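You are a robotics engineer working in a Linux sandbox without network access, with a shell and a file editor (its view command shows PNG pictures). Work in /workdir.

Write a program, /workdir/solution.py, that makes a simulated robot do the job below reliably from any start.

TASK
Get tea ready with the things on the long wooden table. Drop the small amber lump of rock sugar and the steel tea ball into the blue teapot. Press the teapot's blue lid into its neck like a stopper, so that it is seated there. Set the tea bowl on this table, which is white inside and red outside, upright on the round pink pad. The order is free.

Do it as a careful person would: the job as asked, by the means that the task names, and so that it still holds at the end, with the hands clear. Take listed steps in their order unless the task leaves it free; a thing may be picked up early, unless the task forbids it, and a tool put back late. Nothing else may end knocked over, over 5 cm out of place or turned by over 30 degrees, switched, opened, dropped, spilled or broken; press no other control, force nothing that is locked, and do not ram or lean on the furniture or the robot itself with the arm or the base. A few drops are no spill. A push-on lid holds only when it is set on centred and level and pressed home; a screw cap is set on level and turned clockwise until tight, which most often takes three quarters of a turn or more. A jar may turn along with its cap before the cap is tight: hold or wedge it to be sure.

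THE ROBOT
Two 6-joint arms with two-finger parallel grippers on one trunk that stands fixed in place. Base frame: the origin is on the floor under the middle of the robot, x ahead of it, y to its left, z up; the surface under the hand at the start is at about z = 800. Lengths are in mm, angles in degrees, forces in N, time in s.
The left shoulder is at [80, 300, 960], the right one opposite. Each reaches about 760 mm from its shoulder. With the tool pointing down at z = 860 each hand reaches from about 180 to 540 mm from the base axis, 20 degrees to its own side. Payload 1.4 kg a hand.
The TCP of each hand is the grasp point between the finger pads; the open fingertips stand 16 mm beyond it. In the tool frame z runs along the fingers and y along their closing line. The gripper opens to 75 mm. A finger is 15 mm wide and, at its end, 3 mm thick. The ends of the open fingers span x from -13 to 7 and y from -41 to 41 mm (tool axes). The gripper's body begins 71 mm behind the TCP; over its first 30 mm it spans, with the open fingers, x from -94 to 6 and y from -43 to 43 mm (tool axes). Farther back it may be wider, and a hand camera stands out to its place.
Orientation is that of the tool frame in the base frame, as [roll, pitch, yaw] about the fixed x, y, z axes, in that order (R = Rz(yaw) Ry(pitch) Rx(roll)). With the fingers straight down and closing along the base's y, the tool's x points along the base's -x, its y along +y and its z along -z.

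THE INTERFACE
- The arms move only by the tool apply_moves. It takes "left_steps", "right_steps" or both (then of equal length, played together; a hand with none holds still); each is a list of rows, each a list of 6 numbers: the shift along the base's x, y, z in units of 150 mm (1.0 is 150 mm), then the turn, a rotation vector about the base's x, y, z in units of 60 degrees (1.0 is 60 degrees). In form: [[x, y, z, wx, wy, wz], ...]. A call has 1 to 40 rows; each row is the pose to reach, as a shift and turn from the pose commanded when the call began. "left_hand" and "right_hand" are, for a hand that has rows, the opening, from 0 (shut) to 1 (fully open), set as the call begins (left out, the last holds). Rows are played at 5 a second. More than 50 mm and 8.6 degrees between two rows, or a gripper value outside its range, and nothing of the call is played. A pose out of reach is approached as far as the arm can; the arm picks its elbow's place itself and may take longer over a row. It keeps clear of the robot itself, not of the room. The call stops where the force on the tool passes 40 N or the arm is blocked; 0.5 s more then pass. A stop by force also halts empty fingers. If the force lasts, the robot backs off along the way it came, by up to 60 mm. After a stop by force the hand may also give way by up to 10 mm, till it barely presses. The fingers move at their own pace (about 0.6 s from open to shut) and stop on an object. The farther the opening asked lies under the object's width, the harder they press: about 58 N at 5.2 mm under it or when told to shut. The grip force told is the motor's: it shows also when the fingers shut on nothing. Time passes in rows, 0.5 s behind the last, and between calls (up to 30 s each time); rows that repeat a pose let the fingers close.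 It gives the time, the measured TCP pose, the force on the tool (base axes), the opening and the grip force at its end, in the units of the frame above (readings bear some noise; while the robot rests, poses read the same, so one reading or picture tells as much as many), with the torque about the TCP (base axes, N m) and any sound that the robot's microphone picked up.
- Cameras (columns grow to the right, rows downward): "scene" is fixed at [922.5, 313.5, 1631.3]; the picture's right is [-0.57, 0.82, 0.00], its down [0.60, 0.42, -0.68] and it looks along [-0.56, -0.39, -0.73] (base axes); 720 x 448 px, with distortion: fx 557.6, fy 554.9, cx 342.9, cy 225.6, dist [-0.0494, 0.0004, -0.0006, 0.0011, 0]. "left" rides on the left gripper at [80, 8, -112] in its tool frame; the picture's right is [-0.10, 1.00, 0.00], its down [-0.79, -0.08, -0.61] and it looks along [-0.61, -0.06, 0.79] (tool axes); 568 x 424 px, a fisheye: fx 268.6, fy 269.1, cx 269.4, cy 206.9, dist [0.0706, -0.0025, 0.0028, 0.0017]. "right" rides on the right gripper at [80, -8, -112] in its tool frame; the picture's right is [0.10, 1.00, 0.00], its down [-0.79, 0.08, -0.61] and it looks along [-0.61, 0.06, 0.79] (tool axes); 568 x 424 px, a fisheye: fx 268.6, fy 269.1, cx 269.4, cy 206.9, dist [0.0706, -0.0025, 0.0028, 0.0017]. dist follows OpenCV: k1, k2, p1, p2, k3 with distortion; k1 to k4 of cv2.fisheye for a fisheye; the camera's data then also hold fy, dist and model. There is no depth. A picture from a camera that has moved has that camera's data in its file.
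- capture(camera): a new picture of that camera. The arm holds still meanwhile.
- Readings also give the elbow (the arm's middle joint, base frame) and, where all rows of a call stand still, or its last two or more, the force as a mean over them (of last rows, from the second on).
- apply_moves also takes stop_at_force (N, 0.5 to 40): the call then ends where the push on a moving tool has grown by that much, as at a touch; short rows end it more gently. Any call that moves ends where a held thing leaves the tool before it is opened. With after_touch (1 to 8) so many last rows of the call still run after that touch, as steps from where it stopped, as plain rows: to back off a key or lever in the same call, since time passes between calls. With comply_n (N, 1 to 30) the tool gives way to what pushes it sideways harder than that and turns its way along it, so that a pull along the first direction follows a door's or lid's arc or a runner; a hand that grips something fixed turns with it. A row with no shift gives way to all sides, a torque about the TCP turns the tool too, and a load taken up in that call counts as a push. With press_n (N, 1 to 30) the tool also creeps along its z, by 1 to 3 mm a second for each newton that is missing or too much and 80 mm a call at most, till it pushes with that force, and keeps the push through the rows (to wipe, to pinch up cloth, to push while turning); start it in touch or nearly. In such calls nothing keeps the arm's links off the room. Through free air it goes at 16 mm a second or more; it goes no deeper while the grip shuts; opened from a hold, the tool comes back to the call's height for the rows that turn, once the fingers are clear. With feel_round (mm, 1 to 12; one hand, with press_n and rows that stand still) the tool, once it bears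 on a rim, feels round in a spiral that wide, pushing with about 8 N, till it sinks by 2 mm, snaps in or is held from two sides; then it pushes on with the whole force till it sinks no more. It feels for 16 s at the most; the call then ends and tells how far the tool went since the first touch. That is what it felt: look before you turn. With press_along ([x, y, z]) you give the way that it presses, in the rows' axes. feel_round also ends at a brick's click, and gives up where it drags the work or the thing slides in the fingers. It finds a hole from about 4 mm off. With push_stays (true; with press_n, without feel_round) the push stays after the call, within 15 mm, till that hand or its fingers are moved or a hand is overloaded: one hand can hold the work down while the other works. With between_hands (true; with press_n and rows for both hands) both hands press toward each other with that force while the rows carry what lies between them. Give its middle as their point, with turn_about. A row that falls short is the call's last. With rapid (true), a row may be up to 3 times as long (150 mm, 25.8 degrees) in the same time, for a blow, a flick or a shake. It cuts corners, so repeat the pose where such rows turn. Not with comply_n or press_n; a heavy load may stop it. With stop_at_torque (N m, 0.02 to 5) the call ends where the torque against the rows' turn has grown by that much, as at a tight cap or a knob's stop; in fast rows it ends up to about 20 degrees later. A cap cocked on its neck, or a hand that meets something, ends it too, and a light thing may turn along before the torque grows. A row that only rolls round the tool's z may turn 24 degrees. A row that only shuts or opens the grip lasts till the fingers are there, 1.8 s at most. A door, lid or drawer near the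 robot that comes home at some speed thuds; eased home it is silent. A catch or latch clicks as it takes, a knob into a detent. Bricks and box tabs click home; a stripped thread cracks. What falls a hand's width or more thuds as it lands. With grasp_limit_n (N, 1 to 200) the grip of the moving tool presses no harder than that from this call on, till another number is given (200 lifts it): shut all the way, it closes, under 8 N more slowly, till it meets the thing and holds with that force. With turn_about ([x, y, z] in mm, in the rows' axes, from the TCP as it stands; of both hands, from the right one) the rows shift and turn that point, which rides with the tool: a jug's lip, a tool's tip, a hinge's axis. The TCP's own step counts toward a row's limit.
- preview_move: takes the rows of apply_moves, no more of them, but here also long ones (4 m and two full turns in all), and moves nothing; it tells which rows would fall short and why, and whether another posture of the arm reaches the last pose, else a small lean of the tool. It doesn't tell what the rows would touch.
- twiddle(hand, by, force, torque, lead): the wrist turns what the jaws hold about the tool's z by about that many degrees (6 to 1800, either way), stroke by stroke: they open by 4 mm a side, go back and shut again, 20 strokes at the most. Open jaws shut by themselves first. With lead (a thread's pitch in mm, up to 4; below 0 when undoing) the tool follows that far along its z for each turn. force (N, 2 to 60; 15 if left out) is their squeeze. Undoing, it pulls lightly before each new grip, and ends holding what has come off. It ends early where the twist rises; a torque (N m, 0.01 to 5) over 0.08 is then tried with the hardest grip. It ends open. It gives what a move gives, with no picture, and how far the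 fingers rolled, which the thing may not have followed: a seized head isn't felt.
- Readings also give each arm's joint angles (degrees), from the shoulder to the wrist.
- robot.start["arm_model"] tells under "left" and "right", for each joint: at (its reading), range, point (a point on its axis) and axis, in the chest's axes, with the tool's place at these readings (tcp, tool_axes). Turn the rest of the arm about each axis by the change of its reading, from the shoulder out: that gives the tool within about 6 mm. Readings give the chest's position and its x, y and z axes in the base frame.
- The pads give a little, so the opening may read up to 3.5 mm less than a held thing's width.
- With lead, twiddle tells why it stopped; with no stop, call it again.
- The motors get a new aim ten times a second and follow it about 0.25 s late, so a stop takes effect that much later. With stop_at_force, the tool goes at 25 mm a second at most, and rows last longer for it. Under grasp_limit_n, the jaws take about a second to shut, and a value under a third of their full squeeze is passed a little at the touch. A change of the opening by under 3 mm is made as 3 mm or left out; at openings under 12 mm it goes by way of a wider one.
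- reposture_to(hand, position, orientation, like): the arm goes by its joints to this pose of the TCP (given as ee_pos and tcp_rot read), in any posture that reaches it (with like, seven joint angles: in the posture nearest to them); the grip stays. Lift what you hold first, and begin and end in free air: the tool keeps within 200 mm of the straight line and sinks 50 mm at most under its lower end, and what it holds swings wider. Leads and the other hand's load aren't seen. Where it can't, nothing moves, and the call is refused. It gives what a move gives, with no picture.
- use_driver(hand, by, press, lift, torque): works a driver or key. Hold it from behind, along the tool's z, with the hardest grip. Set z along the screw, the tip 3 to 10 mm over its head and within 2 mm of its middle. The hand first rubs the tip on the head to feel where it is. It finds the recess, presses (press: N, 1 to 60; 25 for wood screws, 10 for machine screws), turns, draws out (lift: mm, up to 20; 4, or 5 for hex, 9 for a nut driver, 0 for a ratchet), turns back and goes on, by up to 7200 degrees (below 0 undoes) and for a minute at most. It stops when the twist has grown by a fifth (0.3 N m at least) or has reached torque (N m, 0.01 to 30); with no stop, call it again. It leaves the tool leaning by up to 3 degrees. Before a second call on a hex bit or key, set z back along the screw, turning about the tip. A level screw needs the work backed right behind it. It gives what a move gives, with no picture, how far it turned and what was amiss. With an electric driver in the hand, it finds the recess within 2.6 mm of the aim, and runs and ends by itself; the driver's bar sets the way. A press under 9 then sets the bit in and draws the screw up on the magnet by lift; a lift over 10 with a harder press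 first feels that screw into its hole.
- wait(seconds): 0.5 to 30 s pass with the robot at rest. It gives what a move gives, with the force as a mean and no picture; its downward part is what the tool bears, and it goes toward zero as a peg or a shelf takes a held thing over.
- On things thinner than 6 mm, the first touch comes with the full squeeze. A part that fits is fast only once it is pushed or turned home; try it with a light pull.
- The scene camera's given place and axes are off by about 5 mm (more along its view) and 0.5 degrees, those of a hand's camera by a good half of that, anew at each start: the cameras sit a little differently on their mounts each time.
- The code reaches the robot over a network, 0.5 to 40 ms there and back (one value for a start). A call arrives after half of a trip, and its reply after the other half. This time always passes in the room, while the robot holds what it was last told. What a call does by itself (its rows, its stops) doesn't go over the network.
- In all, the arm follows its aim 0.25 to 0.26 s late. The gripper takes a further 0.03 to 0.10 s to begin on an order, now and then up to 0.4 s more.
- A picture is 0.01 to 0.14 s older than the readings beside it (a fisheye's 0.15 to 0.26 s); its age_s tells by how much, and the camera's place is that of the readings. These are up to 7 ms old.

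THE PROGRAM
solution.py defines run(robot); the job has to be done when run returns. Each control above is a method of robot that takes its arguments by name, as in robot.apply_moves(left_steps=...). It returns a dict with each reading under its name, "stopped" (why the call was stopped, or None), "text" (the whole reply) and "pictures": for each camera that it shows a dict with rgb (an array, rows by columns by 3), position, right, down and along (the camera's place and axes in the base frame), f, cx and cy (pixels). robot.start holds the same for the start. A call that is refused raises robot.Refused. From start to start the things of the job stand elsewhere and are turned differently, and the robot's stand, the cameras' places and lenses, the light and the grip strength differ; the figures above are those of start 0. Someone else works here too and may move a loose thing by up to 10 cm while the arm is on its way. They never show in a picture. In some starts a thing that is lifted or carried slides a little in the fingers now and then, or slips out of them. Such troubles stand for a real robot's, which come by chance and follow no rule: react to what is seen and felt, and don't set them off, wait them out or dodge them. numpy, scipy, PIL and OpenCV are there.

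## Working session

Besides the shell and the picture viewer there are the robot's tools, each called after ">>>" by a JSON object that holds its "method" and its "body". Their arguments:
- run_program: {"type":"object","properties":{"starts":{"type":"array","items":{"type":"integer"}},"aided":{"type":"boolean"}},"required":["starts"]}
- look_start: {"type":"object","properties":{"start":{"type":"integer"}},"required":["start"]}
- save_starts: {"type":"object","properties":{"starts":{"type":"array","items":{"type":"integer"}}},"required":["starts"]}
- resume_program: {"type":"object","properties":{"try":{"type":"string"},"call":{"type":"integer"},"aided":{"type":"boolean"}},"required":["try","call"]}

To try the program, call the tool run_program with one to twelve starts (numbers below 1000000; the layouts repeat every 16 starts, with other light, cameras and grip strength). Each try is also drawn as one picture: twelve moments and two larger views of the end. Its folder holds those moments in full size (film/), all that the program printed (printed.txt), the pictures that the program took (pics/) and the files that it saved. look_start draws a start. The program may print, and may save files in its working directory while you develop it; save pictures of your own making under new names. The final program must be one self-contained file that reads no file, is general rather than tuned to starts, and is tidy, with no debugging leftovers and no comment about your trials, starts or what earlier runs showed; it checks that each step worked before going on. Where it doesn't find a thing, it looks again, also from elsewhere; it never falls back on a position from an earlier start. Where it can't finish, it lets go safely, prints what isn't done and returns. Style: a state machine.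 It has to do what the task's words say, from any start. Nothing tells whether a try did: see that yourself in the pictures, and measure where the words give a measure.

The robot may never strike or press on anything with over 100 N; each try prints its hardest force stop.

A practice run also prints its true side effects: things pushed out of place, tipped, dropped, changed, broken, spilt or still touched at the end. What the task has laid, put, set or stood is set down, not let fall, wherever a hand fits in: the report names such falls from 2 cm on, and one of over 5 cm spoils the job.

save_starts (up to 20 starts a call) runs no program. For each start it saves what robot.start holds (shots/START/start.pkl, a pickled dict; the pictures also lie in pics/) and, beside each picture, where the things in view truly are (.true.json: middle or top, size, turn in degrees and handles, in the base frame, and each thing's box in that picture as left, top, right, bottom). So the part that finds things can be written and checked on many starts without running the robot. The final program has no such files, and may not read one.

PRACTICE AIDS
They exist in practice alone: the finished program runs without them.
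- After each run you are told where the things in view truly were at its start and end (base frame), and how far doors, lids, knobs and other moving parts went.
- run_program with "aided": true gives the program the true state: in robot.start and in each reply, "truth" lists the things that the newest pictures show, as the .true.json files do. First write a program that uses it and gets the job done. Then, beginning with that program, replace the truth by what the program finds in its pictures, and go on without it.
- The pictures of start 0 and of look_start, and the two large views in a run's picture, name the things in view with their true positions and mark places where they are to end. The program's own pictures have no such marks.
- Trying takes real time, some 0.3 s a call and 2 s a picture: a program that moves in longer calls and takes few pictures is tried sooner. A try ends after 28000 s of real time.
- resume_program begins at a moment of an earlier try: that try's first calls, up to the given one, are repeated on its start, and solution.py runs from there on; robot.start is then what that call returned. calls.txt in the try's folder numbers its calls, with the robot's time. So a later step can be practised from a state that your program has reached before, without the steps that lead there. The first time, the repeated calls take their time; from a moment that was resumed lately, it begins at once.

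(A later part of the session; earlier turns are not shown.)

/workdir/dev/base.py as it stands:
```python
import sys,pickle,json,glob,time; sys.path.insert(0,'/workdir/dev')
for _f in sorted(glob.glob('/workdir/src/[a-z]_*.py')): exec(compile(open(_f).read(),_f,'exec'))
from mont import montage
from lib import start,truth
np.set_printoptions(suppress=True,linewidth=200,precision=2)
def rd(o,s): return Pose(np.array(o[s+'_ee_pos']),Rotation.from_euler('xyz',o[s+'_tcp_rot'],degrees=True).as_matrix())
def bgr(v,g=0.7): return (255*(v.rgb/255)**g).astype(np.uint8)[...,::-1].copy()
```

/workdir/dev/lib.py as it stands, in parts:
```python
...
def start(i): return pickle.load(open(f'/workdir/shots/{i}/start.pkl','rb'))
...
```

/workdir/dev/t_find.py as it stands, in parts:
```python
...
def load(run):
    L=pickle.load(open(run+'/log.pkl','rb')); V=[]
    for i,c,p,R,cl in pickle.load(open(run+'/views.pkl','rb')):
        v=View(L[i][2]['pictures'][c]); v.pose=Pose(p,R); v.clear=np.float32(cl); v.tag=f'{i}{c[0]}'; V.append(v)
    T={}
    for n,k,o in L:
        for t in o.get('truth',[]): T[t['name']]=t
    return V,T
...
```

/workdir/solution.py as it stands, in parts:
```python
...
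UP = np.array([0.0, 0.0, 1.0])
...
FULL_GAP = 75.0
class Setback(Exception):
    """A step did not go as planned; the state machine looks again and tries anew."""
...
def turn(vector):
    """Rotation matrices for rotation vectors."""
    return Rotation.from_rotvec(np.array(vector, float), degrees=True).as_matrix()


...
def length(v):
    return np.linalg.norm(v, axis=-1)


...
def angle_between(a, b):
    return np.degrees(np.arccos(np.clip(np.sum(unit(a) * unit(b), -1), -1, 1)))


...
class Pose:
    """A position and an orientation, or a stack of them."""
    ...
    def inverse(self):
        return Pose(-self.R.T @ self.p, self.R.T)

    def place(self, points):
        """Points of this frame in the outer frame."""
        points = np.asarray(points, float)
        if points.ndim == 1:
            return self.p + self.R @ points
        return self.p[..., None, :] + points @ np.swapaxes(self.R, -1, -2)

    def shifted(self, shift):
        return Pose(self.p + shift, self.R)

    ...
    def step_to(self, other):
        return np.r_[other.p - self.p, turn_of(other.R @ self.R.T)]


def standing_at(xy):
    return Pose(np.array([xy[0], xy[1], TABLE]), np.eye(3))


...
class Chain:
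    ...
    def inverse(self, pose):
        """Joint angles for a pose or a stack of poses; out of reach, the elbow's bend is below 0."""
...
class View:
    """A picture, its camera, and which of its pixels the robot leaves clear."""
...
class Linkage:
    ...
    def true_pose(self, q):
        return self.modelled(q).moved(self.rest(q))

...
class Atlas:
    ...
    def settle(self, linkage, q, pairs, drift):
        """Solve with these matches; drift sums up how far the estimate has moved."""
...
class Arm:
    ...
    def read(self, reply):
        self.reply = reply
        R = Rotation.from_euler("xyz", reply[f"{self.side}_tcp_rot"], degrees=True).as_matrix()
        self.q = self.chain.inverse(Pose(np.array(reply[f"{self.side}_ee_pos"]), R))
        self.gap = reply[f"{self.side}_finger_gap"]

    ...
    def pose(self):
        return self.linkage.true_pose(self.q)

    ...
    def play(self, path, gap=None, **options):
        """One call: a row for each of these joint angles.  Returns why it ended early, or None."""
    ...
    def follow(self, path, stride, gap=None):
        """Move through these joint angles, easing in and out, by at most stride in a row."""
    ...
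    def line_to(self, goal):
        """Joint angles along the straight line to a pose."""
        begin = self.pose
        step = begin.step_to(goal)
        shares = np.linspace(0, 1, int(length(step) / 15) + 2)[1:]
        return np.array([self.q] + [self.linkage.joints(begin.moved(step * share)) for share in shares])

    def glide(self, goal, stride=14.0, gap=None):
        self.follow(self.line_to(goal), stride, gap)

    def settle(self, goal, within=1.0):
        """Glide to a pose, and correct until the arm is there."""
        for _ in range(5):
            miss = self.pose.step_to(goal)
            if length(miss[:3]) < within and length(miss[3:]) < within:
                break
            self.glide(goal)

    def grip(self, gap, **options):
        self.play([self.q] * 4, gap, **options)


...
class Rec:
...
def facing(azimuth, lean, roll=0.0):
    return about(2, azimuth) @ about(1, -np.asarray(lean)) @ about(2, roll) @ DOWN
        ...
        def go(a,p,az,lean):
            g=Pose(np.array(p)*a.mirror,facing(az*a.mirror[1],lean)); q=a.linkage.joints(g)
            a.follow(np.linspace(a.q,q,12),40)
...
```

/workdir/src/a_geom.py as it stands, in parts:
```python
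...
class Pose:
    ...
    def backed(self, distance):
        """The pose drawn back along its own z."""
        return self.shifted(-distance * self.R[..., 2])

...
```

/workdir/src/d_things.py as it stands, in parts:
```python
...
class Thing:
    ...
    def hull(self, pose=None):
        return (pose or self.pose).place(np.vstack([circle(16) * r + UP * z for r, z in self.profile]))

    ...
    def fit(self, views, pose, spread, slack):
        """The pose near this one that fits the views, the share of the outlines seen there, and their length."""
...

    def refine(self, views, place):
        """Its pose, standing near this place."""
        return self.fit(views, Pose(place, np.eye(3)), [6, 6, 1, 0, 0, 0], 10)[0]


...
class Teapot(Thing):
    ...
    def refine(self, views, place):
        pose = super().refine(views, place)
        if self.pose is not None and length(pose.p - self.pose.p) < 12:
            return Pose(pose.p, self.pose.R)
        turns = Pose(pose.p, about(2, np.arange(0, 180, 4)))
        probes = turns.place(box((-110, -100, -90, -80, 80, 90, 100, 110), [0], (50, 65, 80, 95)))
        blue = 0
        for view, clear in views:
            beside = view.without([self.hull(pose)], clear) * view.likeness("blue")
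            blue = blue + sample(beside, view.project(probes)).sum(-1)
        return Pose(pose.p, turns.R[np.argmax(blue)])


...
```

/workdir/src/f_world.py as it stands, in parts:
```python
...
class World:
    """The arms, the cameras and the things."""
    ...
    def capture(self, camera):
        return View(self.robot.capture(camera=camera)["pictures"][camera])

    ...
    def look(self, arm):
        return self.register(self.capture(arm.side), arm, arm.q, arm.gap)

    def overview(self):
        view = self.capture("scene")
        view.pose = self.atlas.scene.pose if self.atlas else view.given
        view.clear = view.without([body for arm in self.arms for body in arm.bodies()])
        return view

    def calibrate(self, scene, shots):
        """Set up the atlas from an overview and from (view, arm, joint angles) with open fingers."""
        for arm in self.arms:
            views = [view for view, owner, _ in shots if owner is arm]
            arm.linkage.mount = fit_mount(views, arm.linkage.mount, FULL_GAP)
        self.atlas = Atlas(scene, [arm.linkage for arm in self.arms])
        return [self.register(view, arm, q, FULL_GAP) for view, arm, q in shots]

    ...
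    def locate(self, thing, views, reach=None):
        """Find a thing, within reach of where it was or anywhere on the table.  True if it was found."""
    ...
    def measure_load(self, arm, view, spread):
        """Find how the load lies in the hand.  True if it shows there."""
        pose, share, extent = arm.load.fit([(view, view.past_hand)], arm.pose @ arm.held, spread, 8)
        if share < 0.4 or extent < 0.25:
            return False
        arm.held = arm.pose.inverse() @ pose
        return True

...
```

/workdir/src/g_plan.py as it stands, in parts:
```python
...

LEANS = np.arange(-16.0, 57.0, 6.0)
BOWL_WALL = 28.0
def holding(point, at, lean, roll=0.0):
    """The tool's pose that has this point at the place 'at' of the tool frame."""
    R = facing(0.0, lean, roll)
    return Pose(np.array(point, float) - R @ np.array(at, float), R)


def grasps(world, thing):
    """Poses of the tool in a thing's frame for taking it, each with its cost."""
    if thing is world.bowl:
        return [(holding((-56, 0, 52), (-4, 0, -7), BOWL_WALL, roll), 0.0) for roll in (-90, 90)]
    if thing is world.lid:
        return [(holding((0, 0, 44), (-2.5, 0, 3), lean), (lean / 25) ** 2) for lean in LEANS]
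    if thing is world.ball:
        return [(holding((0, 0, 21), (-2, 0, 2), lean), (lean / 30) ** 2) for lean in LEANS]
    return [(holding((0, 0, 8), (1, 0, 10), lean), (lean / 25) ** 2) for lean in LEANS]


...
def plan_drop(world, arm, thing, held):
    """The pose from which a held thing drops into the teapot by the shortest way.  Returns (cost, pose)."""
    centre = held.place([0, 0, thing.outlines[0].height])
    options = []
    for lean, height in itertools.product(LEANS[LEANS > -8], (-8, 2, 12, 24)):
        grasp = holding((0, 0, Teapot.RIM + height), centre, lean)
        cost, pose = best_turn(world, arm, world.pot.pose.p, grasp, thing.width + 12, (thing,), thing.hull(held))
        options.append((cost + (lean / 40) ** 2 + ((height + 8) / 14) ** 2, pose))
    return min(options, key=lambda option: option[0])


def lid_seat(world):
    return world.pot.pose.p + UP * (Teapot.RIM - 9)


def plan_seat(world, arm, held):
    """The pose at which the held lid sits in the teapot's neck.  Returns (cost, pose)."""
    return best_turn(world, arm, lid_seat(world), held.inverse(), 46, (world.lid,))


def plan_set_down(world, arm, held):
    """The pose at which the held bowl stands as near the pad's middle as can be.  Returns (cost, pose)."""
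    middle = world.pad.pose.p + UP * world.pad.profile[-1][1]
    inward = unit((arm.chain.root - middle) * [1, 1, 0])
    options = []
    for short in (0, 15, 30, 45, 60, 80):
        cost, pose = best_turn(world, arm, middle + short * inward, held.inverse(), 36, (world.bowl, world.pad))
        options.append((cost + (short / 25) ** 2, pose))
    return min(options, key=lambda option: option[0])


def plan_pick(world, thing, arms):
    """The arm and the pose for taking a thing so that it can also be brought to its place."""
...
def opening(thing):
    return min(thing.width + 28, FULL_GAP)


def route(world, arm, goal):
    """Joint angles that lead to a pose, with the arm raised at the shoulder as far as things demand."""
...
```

```bash
cd /workdir; python3 - <<'EOF'
p='/workdir/src/g_plan.py'; s=open(p).read()
s=s.replace("LEANS = np.arange(-16.0, 57.0, 6.0)","LEANS = (-16.0, -8.0, 0.0, 8.0, 16.0, 22.0, 28.0, 33.0, 38.0, 42.0, 45.0, 48.0)")
s=s.replace("itertools.product(LEANS[LEANS > -8], (-8, 2, 12, 24))","itertools.product(np.arange(0.0, 81.0, 10.0), (-6, 6, 18, 30))")
s=s.replace("thing.width + 12, (thing,), thing.hull(held))","thing.width + 2, (thing,), thing.hull(held))")
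s=s.replace("((height + 8) / 14) ** 2","((height + 6) / 14) ** 2")
s=s.replace("(holding((0, 0, 8), (1, 0, 10), lean)","(holding((0, 0, 8), (2, 0, 11), lean)")
s=s.replace("for short in (0, 15, 30, 45, 60, 80):","for short in range(0, 106, 15):")
open(p,'w').write(s)
p='/workdir/src/d_things.py'; s=open(p).read()
s=s.replace('''    def refine(self, views, place):
        """Its pose, standing near this place."""
        return self.fit(views, Pose(place, np.eye(3)), [6, 6, 1, 0, 0, 0], 10)[0]
''','''    def is_near(self, place):
        return self.pose is not None and length((place - self.pose.p)[:2]) < 12

    def refine(self, views, place):
        """Its pose, standing near this place."""
        if self.is_near(place):
            return self.fit(views, standing_at(self.pose.p), [3, 3, 1, 0, 0, 0], 7)[0]
        return self.fit(views, standing_at(place), [6, 6, 1, 0, 0, 0], 10)[0]
''')
s=s.replace("        if self.pose is not None and length(pose.p - self.pose.p) < 12:\n","        if self.is_near(pose.p):\n")
open(p,'w').write(s)
EOF
cat > src/h_machine.py <<'EOF'
# ---------------------------------------------------------------------------------------------
# The state machine
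# ---------------------------------------------------------------------------------------------

class TeaMaker:
    """Each state is a method that does one step, checks it, and returns the next state."""

    REST = ((300, 480, 1010), 35, 10)
    LOOKOUTS = (((350, 180, 1010), -20, 4), ((480, 200, 1020), -15, 18))
    MOST_SETBACKS = 12

    def __init__(self, robot):
        self.robot = robot
        self.world = World(robot)
        self.todo = [self.world.ball, self.world.sugar, self.world.lid, self.world.bowl]
        self.arm = None
        self.setbacks = 0

    def run(self):
        state = self.survey
        while state:
            try:
                state = state()
            except Setback as setback:
                print(f"Setback: {setback}")
                self.setbacks += 1
                state = self.recover if self.setbacks < self.MOST_SETBACKS else None
        for thing in self.todo:
            print(f"Not done: the {thing.name} is not in its place.")

    # Helpers

    def travel(self, arm, goal, gap=None):
        arm.follow(route(self.world, arm, goal), 28 if arm.load else 40, gap)

    def travel_to(self, arm, station):
        point, azimuth, lean = station
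        self.travel(arm, Pose(arm.mirror * point, facing(azimuth * arm.mirror[1], lean)))

    def find_again(self, arm, thing):
        """Look for a thing near its last place, by the hand's camera, else by the scene's."""
        world = self.world
        view = world.look(arm)
        if not (world.locate(thing, [view], 130) or world.locate(thing, [view, world.overview()], 130)):
            raise Setback(f"the {thing.name} is not where it was")
        return view

    def check_grip(self, arm):
        if arm.gap < max(arm.load.width - 6, 1):
            raise Setback(f"the {arm.load.name} is not in the hand")

    def let_go(self, arm, gap):
        arm.grip(gap)
        arm.load = None

    # States

    def survey(self):
        """Look over the table with both hands and the scene camera, and find everything."""
        world, shots = self.world, []
        for arm in world.arms:
            first = (View(self.robot.start["pictures"][arm.side]), arm, arm.q)
            arm.glide(arm.pose.shifted(70 * UP), 25, FULL_GAP)
            for station in self.LOOKOUTS:
                self.travel_to(arm, station)
                shots.append((world.capture(arm.side), arm, arm.q))
            shots.append(first)
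            self.travel_to(arm, self.REST)
        scene = world.overview()
        views = world.calibrate(scene, shots)
        for thing in world.things:
            world.locate(thing, views[0:2] + views[3:5] + [scene])
        return self.choose

    def choose(self):
        for arm in self.world.arms:
            if arm is self.arm:
                self.travel_to(arm, self.REST)
        self.arm = None
        return self.fetch if self.todo else None

    def fetch(self):
        """Go to the next thing, looking at it again and again on the way, and take it."""
        world, thing = self.world, self.todo[0]
        if thing.pose is None:
            raise Setback(f"the {thing.name} is not in sight")
        arm, goal = plan_pick(world, thing, world.arms)
        self.arm = arm
        self.travel(arm, goal.backed(80), opening(thing))
        for back in (40, 0, 0):
            before = thing.pose
            self.find_again(arm, thing)
            shift = thing.pose.p - before.p
            if length(shift) > 15 or (back and angle_between(thing.pose.R[:, 0], before.R[:, 0]) % 160 > 20):
                arm.glide(goal.backed(80))
                return self.choose
            goal = goal.shifted(shift)
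            arm.settle(goal.backed(back), 4 if back else 1.5)
        arm.load, arm.held = thing, arm.pose.inverse() @ thing.pose
        arm.grip(0)
        self.check_grip(arm)
        thing.pose = None
        arm.glide(arm.pose.shifted(35 * UP))
        self.check_grip(arm)
        return {world.lid: self.seat, world.bowl: self.set_down}.get(thing, self.drop)

    def drop(self):
        """Bring the load into the teapot's mouth and let it go."""
        world, arm = self.world, self.arm
        thing = arm.load
        goal = plan_drop(world, arm, thing, arm.held)[1]
        self.travel(arm, goal.backed(70).shifted(15 * UP))
        before = world.pot.pose
        self.find_again(arm, world.pot)
        if length(world.pot.pose.p - before.p) > 15:
            return self.drop
        goal = goal.shifted(world.pot.pose.p - before.p)
        arm.glide(goal.shifted(25 * UP))
        arm.settle(goal, 2.5)
        self.find_again(arm, world.pot)
        self.check_grip(arm)
        self.let_go(arm, thing.width + 10)
        arm.glide(goal.shifted(25 * UP))
        arm.glide(goal.backed(70).shifted(15 * UP), gap=FULL_GAP)
        world.look(arm)
        self.todo.remove(thing)
        return self.choose

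    def seat(self):
        """Set the lid into the teapot's neck and press it home."""
        world, arm = self.world, self.arm
        goal = plan_seat(world, arm, arm.held)[1]
        self.travel(arm, goal.backed(60).shifted(15 * UP))
        for above in (28, 14, 14):
            before = world.pot.pose
            view = self.find_again(arm, world.pot)
            if length(world.pot.pose.p - before.p) > 15:
                return self.seat
            world.measure_load(arm, view, [2, 2, 2, 4, 4, 0])
            lid = arm.pose @ arm.held
            level = turn(np.degrees(np.cross(lid.R[:, 2], UP)))
            goal = Pose(lid_seat(world), level @ lid.R) @ arm.held.inverse()
            arm.settle(goal.shifted(above * UP), 1.0)
        arm.play(arm.line_to(goal.shifted(-2 * UP))[1:], stop_at_force=20)
        arm.play([arm.q] * 15, press_n=28, press_along=[0, 0, -1])
        world.look(arm)
        self.let_go(arm, 46)
        world.lid.pose = Pose(lid_seat(world), np.eye(3))
        arm.glide(arm.pose.backed(70))
        world.look(arm)
        self.todo.remove(world.lid)
        return self.choose

    def set_down(self):
        """Stand the bowl on the pad."""
        world, arm = self.world, self.arm
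        world.measure_load(arm, world.look(arm), [3, 3, 3, 6, 6, 0])
        goal = plan_set_down(world, arm, arm.held)[1]
        self.travel(arm, goal.shifted(35 * UP))
        before = world.pad.pose
        view = self.find_again(arm, world.pad)
        if length(world.pad.pose.p - before.p) > 25:
            return self.set_down
        world.measure_load(arm, view, [3, 3, 3, 6, 6, 0])
        arm.glide(goal.shifted(-2 * UP), 7)
        world.bowl.pose = arm.pose @ arm.held
        self.let_go(arm, 34)
        arm.glide(arm.pose.backed(70))
        world.look(arm)
        self.todo.remove(world.bowl)
        return self.choose

    def recover(self):
        return None


def run(robot):
    TeaMaker(robot).run()
EOF
cat > dev/tail.py <<'EOF'

# ---- dev only ----
import pickle as _pk, traceback as _tb
np.set_printoptions(suppress=True,linewidth=200,precision=1)
class Rec:
    def __init__(s,robot):
        s.r=robot; s.log=[('start',{},robot.start)]; s.start=robot.start; s.Refused=robot.Refused
    def __getattr__(s,n):
        f=getattr(s.r,n)
        def g(**k):
            o=f(**k); s.log.append((n,k,o))
            if o.get('stopped') or 'sound' in o.get('text','') or 'out of reach' in o.get('text',''): print('  #%d'%(len(s.log)-1),'!!',o.get('stopped'),[l[:200] for l in o['text'].split('\n') if not l.startswith(('left_','right_','time','chest'))])
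            return o
        return g
_R=[None]
def _n(): return '#%d'%(len(_R[0].log)-1)
def _wrap(cls,name,post=None,pre=None):
    f=getattr(cls,name)
    def g(self,*a,**k):
        c=pre(self,*a,**k) if pre else None
        r=f(self,*a,**k)
        if post: post(self,r,c,*a,**k)
        return r
    g.__name__=name; setattr(cls,name,g)
for _s in ('survey','choose','fetch','drop','seat','set_down','recover','inspect','search','finish','give_up','press','relay','upright','reseat'):
    if hasattr(TeaMaker,_s): _wrap(TeaMaker,_s,pre=lambda self,*a,_s=_s,**k: print(_n(),'STATE',_s,[t.name for t in self.todo[:1]]))
_last={}
_wrap(Thing,'search',post=lambda self,r,c,*a,**k: _last.update(score=r[1]))
_wrap(Thing,'fit',post=lambda self,r,c,*a,**k: _last.update(fit=r[1:]))
_wrap(World,'locate',pre=lambda self,t,*a,**k: t.pose,post=lambda self,r,c,t,*a,**k: print('  ',_n(),'locate',t.name,r,'%.2f'%_last['score'],t.pose.p if r else '',(t.pose.p-c.p) if r and c is not None else '','fit %.2f %.2f'%_last.get('fit',(0,0))))
_wrap(World,'measure_load',pre=lambda self,arm,*a,**k: arm.held,post=lambda self,r,c,arm,*a,**k: print('  ',_n(),'load',r,c.step_to(arm.held),'held',arm.held.p,'tilt %.1f'%angle_between((arm.pose@arm.held).R[:,2],UP),'fit %.2f %.2f'%_last['fit']))
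_wrap(Atlas,'add',pre=lambda self,v,l,q: l.true_pose(q)@l.mount,post=lambda self,r,c,v,l,q: print('  ',_n(),'look',r,c.step_to(v.pose)))
_wrap(Arm,'grip',post=lambda self,r,c,g,**k: print('  ',_n(),'grip',self.side,g,'->',self.gap,self.reply[self.side+'_finger_force'],self.pose.p,'lean %.0f'%angle_between(self.pose.R[:,2],-UP)))
_wrap(Arm,'settle',post=lambda self,r,c,g,*a,**k: print('  ',_n(),'settled',self.pose.step_to(g)))
def run(robot):
    _R[0]=Rec(robot)
    try: TeaMaker(_R[0]).run()
    finally:
        if not getattr(robot,'replay',0): _pk.dump(_R[0].log,open('log.pkl','wb'))
EOF
cat > dev/build.sh <<'EOF'
#!/bin/bash
cd /workdir; if [ "$1" = final ]; then cat src/[a-z]_*.py > solution.py; else cat src/[a-z]_*.py dev/tail.py > solution.py; fi; python3 -m py_compile solution.py && wc -l solution.py
EOF
chmod +x dev/build.sh; dev/build.sh; python3 dev/t_plan.py 4 0
```

```text
1257 solution.py
4 tea ball r lean  8 yaw  -0 roll   -2 slack 23 room  43 | cost 2.2 lean 20 yaw   0 roll    1 slack 21 [ -0.   0. 122.]  2.5s
4 sugar    l lean 48 yaw  26 roll   26 slack  8 room   9 | cost 4.7 lean 70 yaw  -0 roll   -0 slack 12 [  0.  -0. 122.] off 173 0.4s
4 lid      r lean 22 yaw   0 roll    0 slack 36 room  71 | cost 0.3 lean 22 yaw   1 roll    2 slack 20 [  0.   0. 107.]  0.7s
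4 tea bowl r lean 28 yaw -21 roll   44 slack 35 room  76 | cost 7.4 lean 28 yaw   3 roll   95 slack 10 [-60.  -3.  15.]  0.2s
0 tea ball l lean  8 yaw   0 roll    1 slack 35 room  14 | cost 2.5 lean 20 yaw   0 roll    0 slack 14 [  0.   0. 122.]  2.7s
0 sugar    l lean  8 yaw   8 roll  -98 slack 20 room  13 | cost 0.9 lean 20 yaw   0 roll    0 slack 14 [  0.   0. 110.] off 177 1.7s
0 lid      l lean 33 yaw   0 roll    0 slack 11 room  74 | cost 0.3 lean 33 yaw   1 roll    1 slack 23 [  0.   0. 107.]  0.6s
0 tea bowl r lean 28 yaw -15 roll   59 slack 37 room  45 | cost 3.4 lean 28 yaw   5 roll   99 slack  9 [-29.  -8.  15.]  0.3s
```

>>> {"method": "run_program", "body": {"starts": [3], "aided": true}}

```text
start 3: the program ran to its end; ended at 151 s after 79 calls; force stops 0; side effects: navat broken; navat is still touched; picture: runs/013_start3/film.png
truly, at the start (base frame, mm): rock sugar lump middle [587.0, 213.0, 808.0], turned 61.0 degrees; teapot middle [446.0, 46.0, 858.0], turned 89.0 degrees; filled tea ball middle [477.0, 294.0, 832.0], turned -102.0 degrees; teapot lid middle [451.0, -220.0, 827.0], turned -122.0 degrees; tea bowl middle [290.0, 90.0, 827.0], turned 90.0 degrees; quilted pot pad middle [690.0, -15.0, 807.0]
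truly, at the end (base frame, mm): rock sugar lump middle [589.0, 215.0, 808.0], turned 53.0 degrees; teapot middle [446.0, 46.0, 858.0], turned 89.0 degrees; teapot lid middle [451.0, -220.0, 827.0], turned -122.0 degrees; tea bowl middle [290.0, 90.0, 827.0], turned 90.0 degrees; quilted pot pad middle [690.0, -15.0, 807.0]
 0.3]
   #47 locate teapot True 0.55 [401.2 105.  799.8] [-42.   59.8  -0.9] fit 0.07 1.40
#47 STATE drop ['tea ball']
   #49 look 1604 [-1.  -0.4  0.3 -0.  -0.  -0.4]
   #49 locate teapot True 0.64 [443.2  45.1 800.6] [ 42.  -60.    0.8] fit 0.51 1.35
#49 STATE drop ['tea ball']
   #51 look 1474 [ 0.8  0.5 -0.7  0.1 -0.1  0.4]
   #51 locate teapot True 0.56 [401.3 104.4 800. ] [-41.8  59.3  -0.6] fit 0.07 1.40
#51 STATE drop ['tea ball']
   #53 look 1617 [-0.9 -0.6  0.4 -0.   0.  -0.4]
   #53 locate teapot True 0.63 [443.1  45.3 800.8] [ 41.8 -59.1   0.8] fit 0.47 1.33
#53 STATE drop ['tea ball']
   #55 look 1524 [ 0.2 -0.3 -0.6  0.2 -0.   0.3]
   #55 locate teapot True 0.55 [402.7 105.6 799.9] [-40.4  60.3  -0.8] fit 0.10 1.43
#55 STATE drop ['tea ball']
   #57 look 1608 [-0.4 -0.4  0.2  0.1  0.1 -0.4]
   #57 locate teapot True 0.62 [443.4  45.2 800.4] [ 40.7 -60.4   0.4] fit 0.51 1.33
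#57 STATE drop ['tea ball']
   #59 look 1483 [-0.   1.1  0.   0.1 -0.2  0.4]
   #59 locate teapot True 0.56 [401.2 104.6 800.1] [-42.2  59.4  -0.2] fit 0.06 1.43
#59 STATE drop ['tea ball']
   #61 look 1605 [ 0.1 -1.2  0.1 -0.1  0.  -0.3]
   #61 locate teapot True 0.65 [440.1  44.4 800.1] [ 38.9 -60.2  -0. ] fit 0.22 1.42
#61 STATE drop ['tea ball']
   #63 look 1268 [ 0.5  0.9 -0.7  0.1 -0.   0.4]
   #63 locate teapot True 0.54 [443.4  45.1 800.2] [3.2 0.7 0.1] fit 0.55 2.23
   #65 settled [ 0.8 -0.7  0.1 -0.3 -0.1  0.2]
   #66 look 578 [-0.5 -0.7  0.7  0.  -0.1 -0.2]
   #66 locate teapot True 0.69 [482.6   6.7 800.5] [ 39.2 -38.4   0.4] fit 0.30 0.62
   #67 grip left 52 -> 52.4 0.0 [438.9  46.  924.3] lean 20
   #70 look 1341 [ 0.2 -0.2 -1.6  0.1  0.1 -0.2]
#70 STATE choose ['sugar']
#71 STATE fetch ['sugar']
   #73 look 290 [ 1.6  1.8 -0.8 -0.2  0.3  0.3]
   #73 locate sugar True 0.76 [584.6 216.7 799.9] [-0.1  3.2  0.1] fit 0.22 1.00
   #75 settled [-0.4  0.5  0.8  0.1  0.1 -0. ]
   #76 look 218 [-0.4 -1.9 -0.7 -0.1  0.1 -0.3]
   #76 locate sugar True 0.80 [584.1 217.  800.2] [-0.5  0.4  0.3] fit 0.25 1.00
   #77 settled [-0.6 -0.6 -0.9  0.   0.1  0.3]
   #78 look 253 [-0.2 -0.   0.6  0.  -0.1 -0. ]
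   #78 locate sugar True 0.79 [583.8 217.1 800.5] [-0.2  0.1  0.3] fit 0.27 1.00
   #78 settled [-0.8 -0.6 -1.1 -0.   0.1  0.3]
   #79 grip left 0 -> 9.7 49.7 [581.7 214.  818. ] lean 16
Setback: the sugar is not in the hand
#79 STATE recover ['sugar']
Not done: the sugar is not in its place.
Not done: the lid is not in its place.
Not done: the tea bowl is not in its place.
```

```bash
cd /workdir && wc -l src/* && cat src/a_geom.py src/b_view.py
```

```text
  209 src/a_geom.py
  141 src/b_view.py
  247 src/c_atlas.py
  140 src/d_things.py
   89 src/e_arm.py
   82 src/f_world.py
  132 src/g_plan.py
  178 src/h_machine.py
 1218 total
"""Get tea ready: sugar and tea ball into the teapot, lid pressed home, bowl onto the pad.

The arms' readings are off by degrees, so each hand picture is matched to the wood grain of the
table, which gives the hand's true pose.  Things are found by their outlines, poses are chosen for
reach and clearance, and a state machine does and checks one step after the other.
Lengths are in mm, angles in degrees, forces in N.
"""
import itertools
from dataclasses import dataclass, field

import cv2
import numpy as np
from scipy.spatial.transform import Rotation

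TABLE = 800.0
SIDES = ("left", "right")
UP = np.array([0.0, 0.0, 1.0])
DOWN = np.diag([-1.0, 1.0, -1.0])
FULL_GAP = 75.0


class Setback(Exception):
    """A step did not go as planned; the state machine looks again and tries anew."""


# ---------------------------------------------------------------------------------------------
# Geometry
# ---------------------------------------------------------------------------------------------

def turn(vector):
    """Rotation matrices for rotation vectors."""
    return Rotation.from_rotvec(np.array(vector, float), degrees=True).as_matrix()


def turn_of(matrix):
    """Rotation vectors for rotation matrices."""
    return Rotation.from_matrix(matrix).as_rotvec(degrees=True)


def about(axis, angles):
    """Rotation matrices about the x (0), y (1) or z (2) axis."""
    return turn(np.multiply.outer(angles, np.eye(3)[axis]))


def length(v):
    return np.linalg.norm(v, axis=-1)


def unit(v):
    return v / (length(v)[..., None] + 1e-12)


def angle_between(a, b):
    return np.degrees(np.arccos(np.clip(np.sum(unit(a) * unit(b), -1), -1, 1)))


def ramp(x, low, high):
    return np.clip((x - low) / (high - low), 0, 1)


def circle(count):
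    """Unit vectors round the z axis."""
    a = np.arange(count) * 2 * np.pi / count
    return np.stack([np.cos(a), np.sin(a), 0 * a], -1)


def box(xs, ys, zs):
    return np.array(list(itertools.product(xs, ys, zs)), float)


def filled(corners):
    """The corners of a convex body, and points on the lines between them."""
    between = [a + t * (b - a) for a, b in itertools.combinations(corners, 2) for t in (.25, .5, .75)]
    return np.unique(np.round(np.vstack([corners, between]), 1), axis=0)


@dataclass
class Pose:
    """A position and an orientation, or a stack of them."""
    p: np.ndarray
    R: np.ndarray

    def __matmul__(self, other):
        return Pose(self.p + (self.R @ other.p[..., None])[..., 0], self.R @ other.R)

    def __getitem__(self, index):
        return Pose(self.p[index], self.R[index])

    def inverse(self):
        return Pose(-self.R.T @ self.p, self.R.T)

    def place(self, points):
        """Points of this frame in the outer frame."""
        points = np.asarray(points, float)
        if points.ndim == 1:
            return self.p + self.R @ points
        return self.p[..., None, :] + points @ np.swapaxes(self.R, -1, -2)

    def shifted(self, shift):
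        return Pose(self.p + shift, self.R)

    def backed(self, distance):
        """The pose drawn back along its own z."""
        return self.shifted(-distance * self.R[..., 2])

    def moved(self, step):
        """The pose after a shift (step[:3]) and a turn about its own point (step[3:])."""
        return Pose(self.p + step[:3], turn(step[3:]) @ self.R)

    def step_to(self, other):
        return np.r_[other.p - self.p, turn_of(other.R @ self.R.T)]


def standing_at(xy):
    return Pose(np.array([xy[0], xy[1], TABLE]), np.eye(3))


def facing(azimuth, lean, roll=0.0):
    """The tool's orientation with the fingers leaning from straight down toward an azimuth."""
    return about(2, azimuth) @ about(1, -lean) @ about(2, roll) @ DOWN


def hand_parts(gap):
    """Convex parts of a gripper in the tool frame: two fingers, body, wrist, camera, its stalk."""
    half = gap / 2
    finger = np.array([[6.5, half, 16], [0, half, 16], [6.5, half + 3, 16], [0, half + 3, 16],
                       [6.5, half, -60], [-62, half, -60], [6.5, half + 25, -60], [-62, half + 25, -60]])
    wide = max(half + 25, 45)
    return [filled(part) for part in (
        finger, finger * [1, -1, 1], box((-94, 7), (-wide, wide), (-58, -101)),
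        np.vstack([box((-78, -10), (-34, 34), (-101,)), box((-125, -5), (-60, 60), (-140, -265))]),
        box((64, 100), (-26, 26), (-100, -140)),
        np.vstack([box((-15,), (-12, 12), (-115, -160)), box((75,), (-18, 18), (-115, -150))]))]


# ---------------------------------------------------------------------------------------------
# Kinematics
# ---------------------------------------------------------------------------------------------

class Chain:
    """One arm's joints: azimuth, shoulder, elbow bend, wrist pitch, wrist yaw and roll."""

    LOW = np.array([-140.0, -80.0, 0.0, -74.0, -88.0, -118.0])
    HIGH = np.array([140.0, 118.0, 161.0, 101.5, 88.0, 118.0])
    MASSES = (1.4, 1.0, 0.8, 0.7)

    def __init__(self, start, side):
        model = start["arm_model"][side]
        points = np.array(model["point"]) + start["chest position"]
        tcp = np.array(model["tcp"]) + start["chest position"]
        tool = np.array(model["tool_axes"])
        root, shoulder, _, elbow, pitch, yaw, roll = points
        wrist = roll + tool[2] * ((yaw - roll) @ tool[2])
        self.root = np.array([root[0], root[1], shoulder[2]])
        self.offset = length((shoulder - root)[:2])
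        self.links = (length(elbow - shoulder), length(pitch - elbow), length(wrist - pitch))
        self.tcp = tool @ (tcp - wrist)

    def skeleton(self, q):
        """The tool's pose, and a point on each joint's axis, and those axes."""
        swing = about(2, q[0])
        frames = [swing @ about(1, a) for a in np.cumsum(q[1:4])]
        points = [self.root, self.root + swing[:, 0] * self.offset]
        for frame, link in zip(frames, self.links):
            points.append(points[-1] + frame[:, 2] * link)
        R = frames[2] @ about(0, q[4]) @ about(2, q[5])
        axes = [UP] + [swing[:, 1]] * 3 + [frames[2][:, 0], R[:, 2]]
        return Pose(points[-1] + R @ self.tcp, R), np.array(points + points[-1:]), np.array(axes)

    def forward(self, q):
        return self.skeleton(q)[0]

    def inverse(self, pose):
        """Joint angles for a pose or a stack of poses; out of reach, the elbow's bend is below 0."""
        wrist = pose.p - pose.R @ self.tcp - self.root
        azimuth = np.degrees(np.arctan2(wrist[..., 1], wrist[..., 0]))
        local = about(2, -azimuth) @ pose.R
        z = local[..., 2]
        pitch = np.degrees(np.arctan2(z[..., 0], z[..., 2])) % 360
        yaw = -np.degrees(np.arcsin(np.clip(z[..., 1], -1, 1)))
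        rest = about(0, -yaw) @ about(1, -pitch) @ local
        roll = np.degrees(np.arctan2(rest[..., 1, 0], rest[..., 0, 0]))
        upper, fore, last = self.links
        out = length(wrist[..., :2]) - self.offset - last * np.sin(np.radians(pitch))
        high = wrist[..., 2] - last * np.cos(np.radians(pitch))
        cosine = (out ** 2 + high ** 2 - upper ** 2 - fore ** 2) / (2 * upper * fore)
        bend = np.arccos(np.clip(cosine, -1, 1))
        shoulder = np.degrees(np.arctan2(out, high)
                              - np.arctan2(fore * np.sin(bend), upper + fore * np.cos(bend)))
        bend = np.degrees(bend) - 100 * np.maximum(cosine - 1, 0)
        return np.stack([azimuth, shoulder, bend, pitch - shoulder - bend, yaw, roll], -1)

    def slack(self, q):
        """How far the joints are from their ends; a straight elbow counts as such an end."""
        room = np.minimum(q - self.LOW, self.HIGH - q)
        room[..., 2] = np.minimum((q[..., 2] - 8) / 2.5, self.HIGH[2] - q[..., 2])
        return room.min(-1)

    def weight_torques(self, q):
        """About what the arm's own weight puts on each joint, in N m."""
        tool, points, axes = self.skeleton(q)
        centres = (points[1:3].mean(0), points[2:4].mean(0), points[4], tool.place([-35, 0, -90]))
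        torques = np.zeros(6)
        for last, mass, centre in zip((1, 2, 4, 5), self.MASSES, centres):
            lever = np.cross(centre - points[:last + 1], -UP)
            torques[:last + 1] += 9.81e-3 * mass * np.sum(lever * axes[:last + 1], -1)
        return torques


# ---------------------------------------------------------------------------------------------
# Pictures
# ---------------------------------------------------------------------------------------------

def sample(image, uv):
    """The image's values at pixel positions; 0 outside it."""
    flat = np.asarray(uv, np.float32).reshape(-1, 2)
    count = len(flat)
    padded = np.resize(flat, (count // 1024 + 1, 1024, 2)) if count else np.zeros((1, 1, 2), np.float32)
    return cv2.remap(image, padded, None, cv2.INTER_LINEAR).ravel()[:count].reshape(uv.shape[:-1])


class View:
    """A picture, its camera, and which of its pixels the robot leaves clear."""

    def __init__(self, picture):
        self.rgb = np.asarray(picture["rgb"], np.float32)
        axes = np.array([picture["right"], picture["down"], picture["along"]], float).T
        self.given = Pose(np.array(picture["position"], float), turn(turn_of(axes)))
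        self.pose = self.given
        self.focal = np.array([picture["f"], picture.get("fy", picture["f"])])
        self.centre = np.array([picture["cx"], picture["cy"]])
        self.dist = np.array(picture.get("dist", np.zeros(5)), float)
        self.fisheye = picture.get("model") == "fisheye"
        self.clear = np.zeros(self.rgb.shape[:2], np.float32)
        self.clear[2:-2, 2:-2] = 1
        if self.fisheye:
            rows, columns = np.indices(self.clear.shape)
            self.clear[np.hypot(columns - self.centre[0], rows - self.centre[1]) > 1.13 * self.focal[0]] = 0
        self.maps = {}

    def project(self, points, pose=None):
        pose = pose or self.pose
        x, y, z = np.moveaxis((points - pose.p) @ pose.R, -1, 0)
        k = self.dist
        if self.fisheye:
            r = np.hypot(x, y) + 1e-9
            angle = np.minimum(np.arctan2(r, z), 1.45)
            s = angle * angle
            gain = angle * (1 + s * (k[0] + s * (k[1] + s * (k[2] + s * k[3])))) / r
            u, v = x * gain, y * gain
        else:
            z = np.maximum(z, 0.6 * np.hypot(x, y) + 1e-6)
            x, y = x / z, y / z
            s = x * x + y * y
            gain = 1 + s * (k[0] + s * (k[1] + s * k[4]))
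            u = x * gain + 2 * k[2] * x * y + k[3] * (s + 2 * x * x)
            v = y * gain + 2 * k[3] * x * y + k[2] * (s + 2 * y * y)
        return np.stack([u, v], -1) * self.focal + self.centre

    def pixel_size(self, points):
        """The width of a pixel at these points."""
        return length(points - self.pose.p) / self.focal[0]

    def without(self, bodies, clear=None, border=3):
        """The clear pixels, less those that show any of these convex bodies."""
        clear = (self.clear if clear is None else clear).copy()
        for points in bodies:
            if ((points - self.pose.p) @ self.pose.R[:, 2]).max() > 0:
                hull = cv2.convexHull(np.round(self.project(points)).astype(np.int32))
                cv2.fillConvexPoly(clear, hull, 0)
                cv2.polylines(clear, [hull], True, 0, 2 * border + 1)
        return clear

    def logs(self):
        """Logarithms of red over green, blue over green, and of the brightness."""
        if "logs" not in self.maps:
            r, g, b = np.moveaxis(np.log(cv2.GaussianBlur(self.rgb, (0, 0), 1.1) + 4), -1, 0)
            self.maps["logs"] = (r - g, b - g, (r + g + b) / 3)
        return self.maps["logs"]

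    def likeness(self, colour):
        """How much each pixel looks like the colour; a step of 1 is a full edge."""
        if colour not in self.maps:
            red, blue, light = self.logs()
            self.maps[colour] = np.float32({
                "blue": lambda: ramp(blue - red, -0.03, 0.3),
                "pink": lambda: ramp(red, 0.38, 0.55) * ramp(blue, -0.2, -0.05),
                "amber": lambda: ramp(-blue, 0.3, 0.55) * ramp(red, 0.08, 0.2) * ramp(-red, -0.75, -0.6),
                "white": lambda: np.maximum(light - np.abs(red) - np.abs(blue), 3.9) / 0.8,
                "steel": lambda: ramp(-red - 0.6 * blue, -0.13, 0.08),
                "finger": lambda: -(red - blue) / 0.25 - light / 0.8,
            }[colour]())
        return self.maps[colour]

    def contrast(self, colour):
        """A linear mix of the channels that falls by about 1 from the colour to the table."""
        if (colour,) not in self.maps:
            mix = {"blue": (-1 / 60, 0, 1 / 60), "pink": (1 / 80, -1 / 80, 0), "white": (0, 0, 1 / 80),
                   "unblue": (1 / 60, 0, -1 / 60), "amber": (1 / 90, 1 / 90, -1 / 45)}.get(colour)
            self.maps[colour,] = (self.likeness(colour) if mix is None else
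                                  cv2.GaussianBlur(self.rgb @ np.float32(mix), (0, 0), 0.7))
        return self.maps[colour,]


def outward(uv):
    """Outward normals of closed outlines whose points run against the clock, seen from the camera."""
    tangent = unit(np.roll(uv, -1, -2) - np.roll(uv, 1, -2))
    return np.stack([-tangent[..., 1], tangent[..., 0]], -1)


def find_edges(image, clear, uv, normals, reach):
    """For each point, the offset along its normal to where the image falls most, and that fall."""
    offsets = np.arange(-reach - 1.5, reach + 1.51, 0.5)
    line = uv[:, None] + normals[:, None] * offsets[:, None]
    profile, free = sample(image, line), sample(clear, line) > 0.99
    fall = (profile[:, :-4] - profile[:, 4:]) * (free[:, :-4] & free[:, 4:])
    offsets = offsets[2:-2]
    best = np.argmax((fall * (1 - 0.4 * (offsets / (reach + 1)) ** 2))[:, 1:-1], 1) + 1
    rows = np.arange(len(uv))
    before, peak, after = fall[rows, best - 1], fall[rows, best], fall[rows, best + 1]
    fine = np.clip(0.25 * (before - after) / np.minimum(before - 2 * peak + after, -1e-6), -0.5, 0.5)
    return offsets[best] + fine, peak * (peak >= np.maximum(before, after))


def fit_edges(predict, spread, reaches, weakest=0.1):
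    """Fit a model's parameters, which start at 0 with this spread, to edges in pictures.

    predict(x) lists (image, clear, points, normals, usable) for each outline.  Returns the
    parameters, the share of the usable points that lie on an edge, and how many were usable.
    """
    spread = np.array(spread, float)
    x = np.zeros(len(spread))
    for reach in reaches:
        outlines = predict(x)
        uv, normals = (np.vstack([o[i] for o in outlines]) for i in (2, 3))
        usable = np.concatenate([o[4] & (sample(o[1], o[2]) > 0.99) for o in outlines])
        offset, fall = np.hstack([find_edges(*o[:4], reach) for o in outlines])
        slopes = np.stack([np.sum((np.vstack([o[2] for o in predict(x + d)]) - uv) * normals, -1)
                           for d in 0.02 * np.diag(spread)], -1) / 0.02
        trust = usable * ramp(fall, weakest / 2, weakest * 2) / 0.8 ** 2
        step = np.zeros(len(x))
        for scale in np.geomspace(reach, max(0.5, reach / 6), 6):
            weight = trust / (1 + ((offset - slopes @ step) / scale) ** 2)
            step = np.linalg.solve((slopes.T * weight) @ slopes + np.eye(len(x)),
                                   (slopes.T * weight) @ offset - x / spread)
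        x = x + step * spread
    on_edge = usable & (fall > weakest) & (np.abs(offset - slopes @ step) < 1.5)
    return x, on_edge.sum() / max(usable.sum(), 1), int(usable.sum())
```

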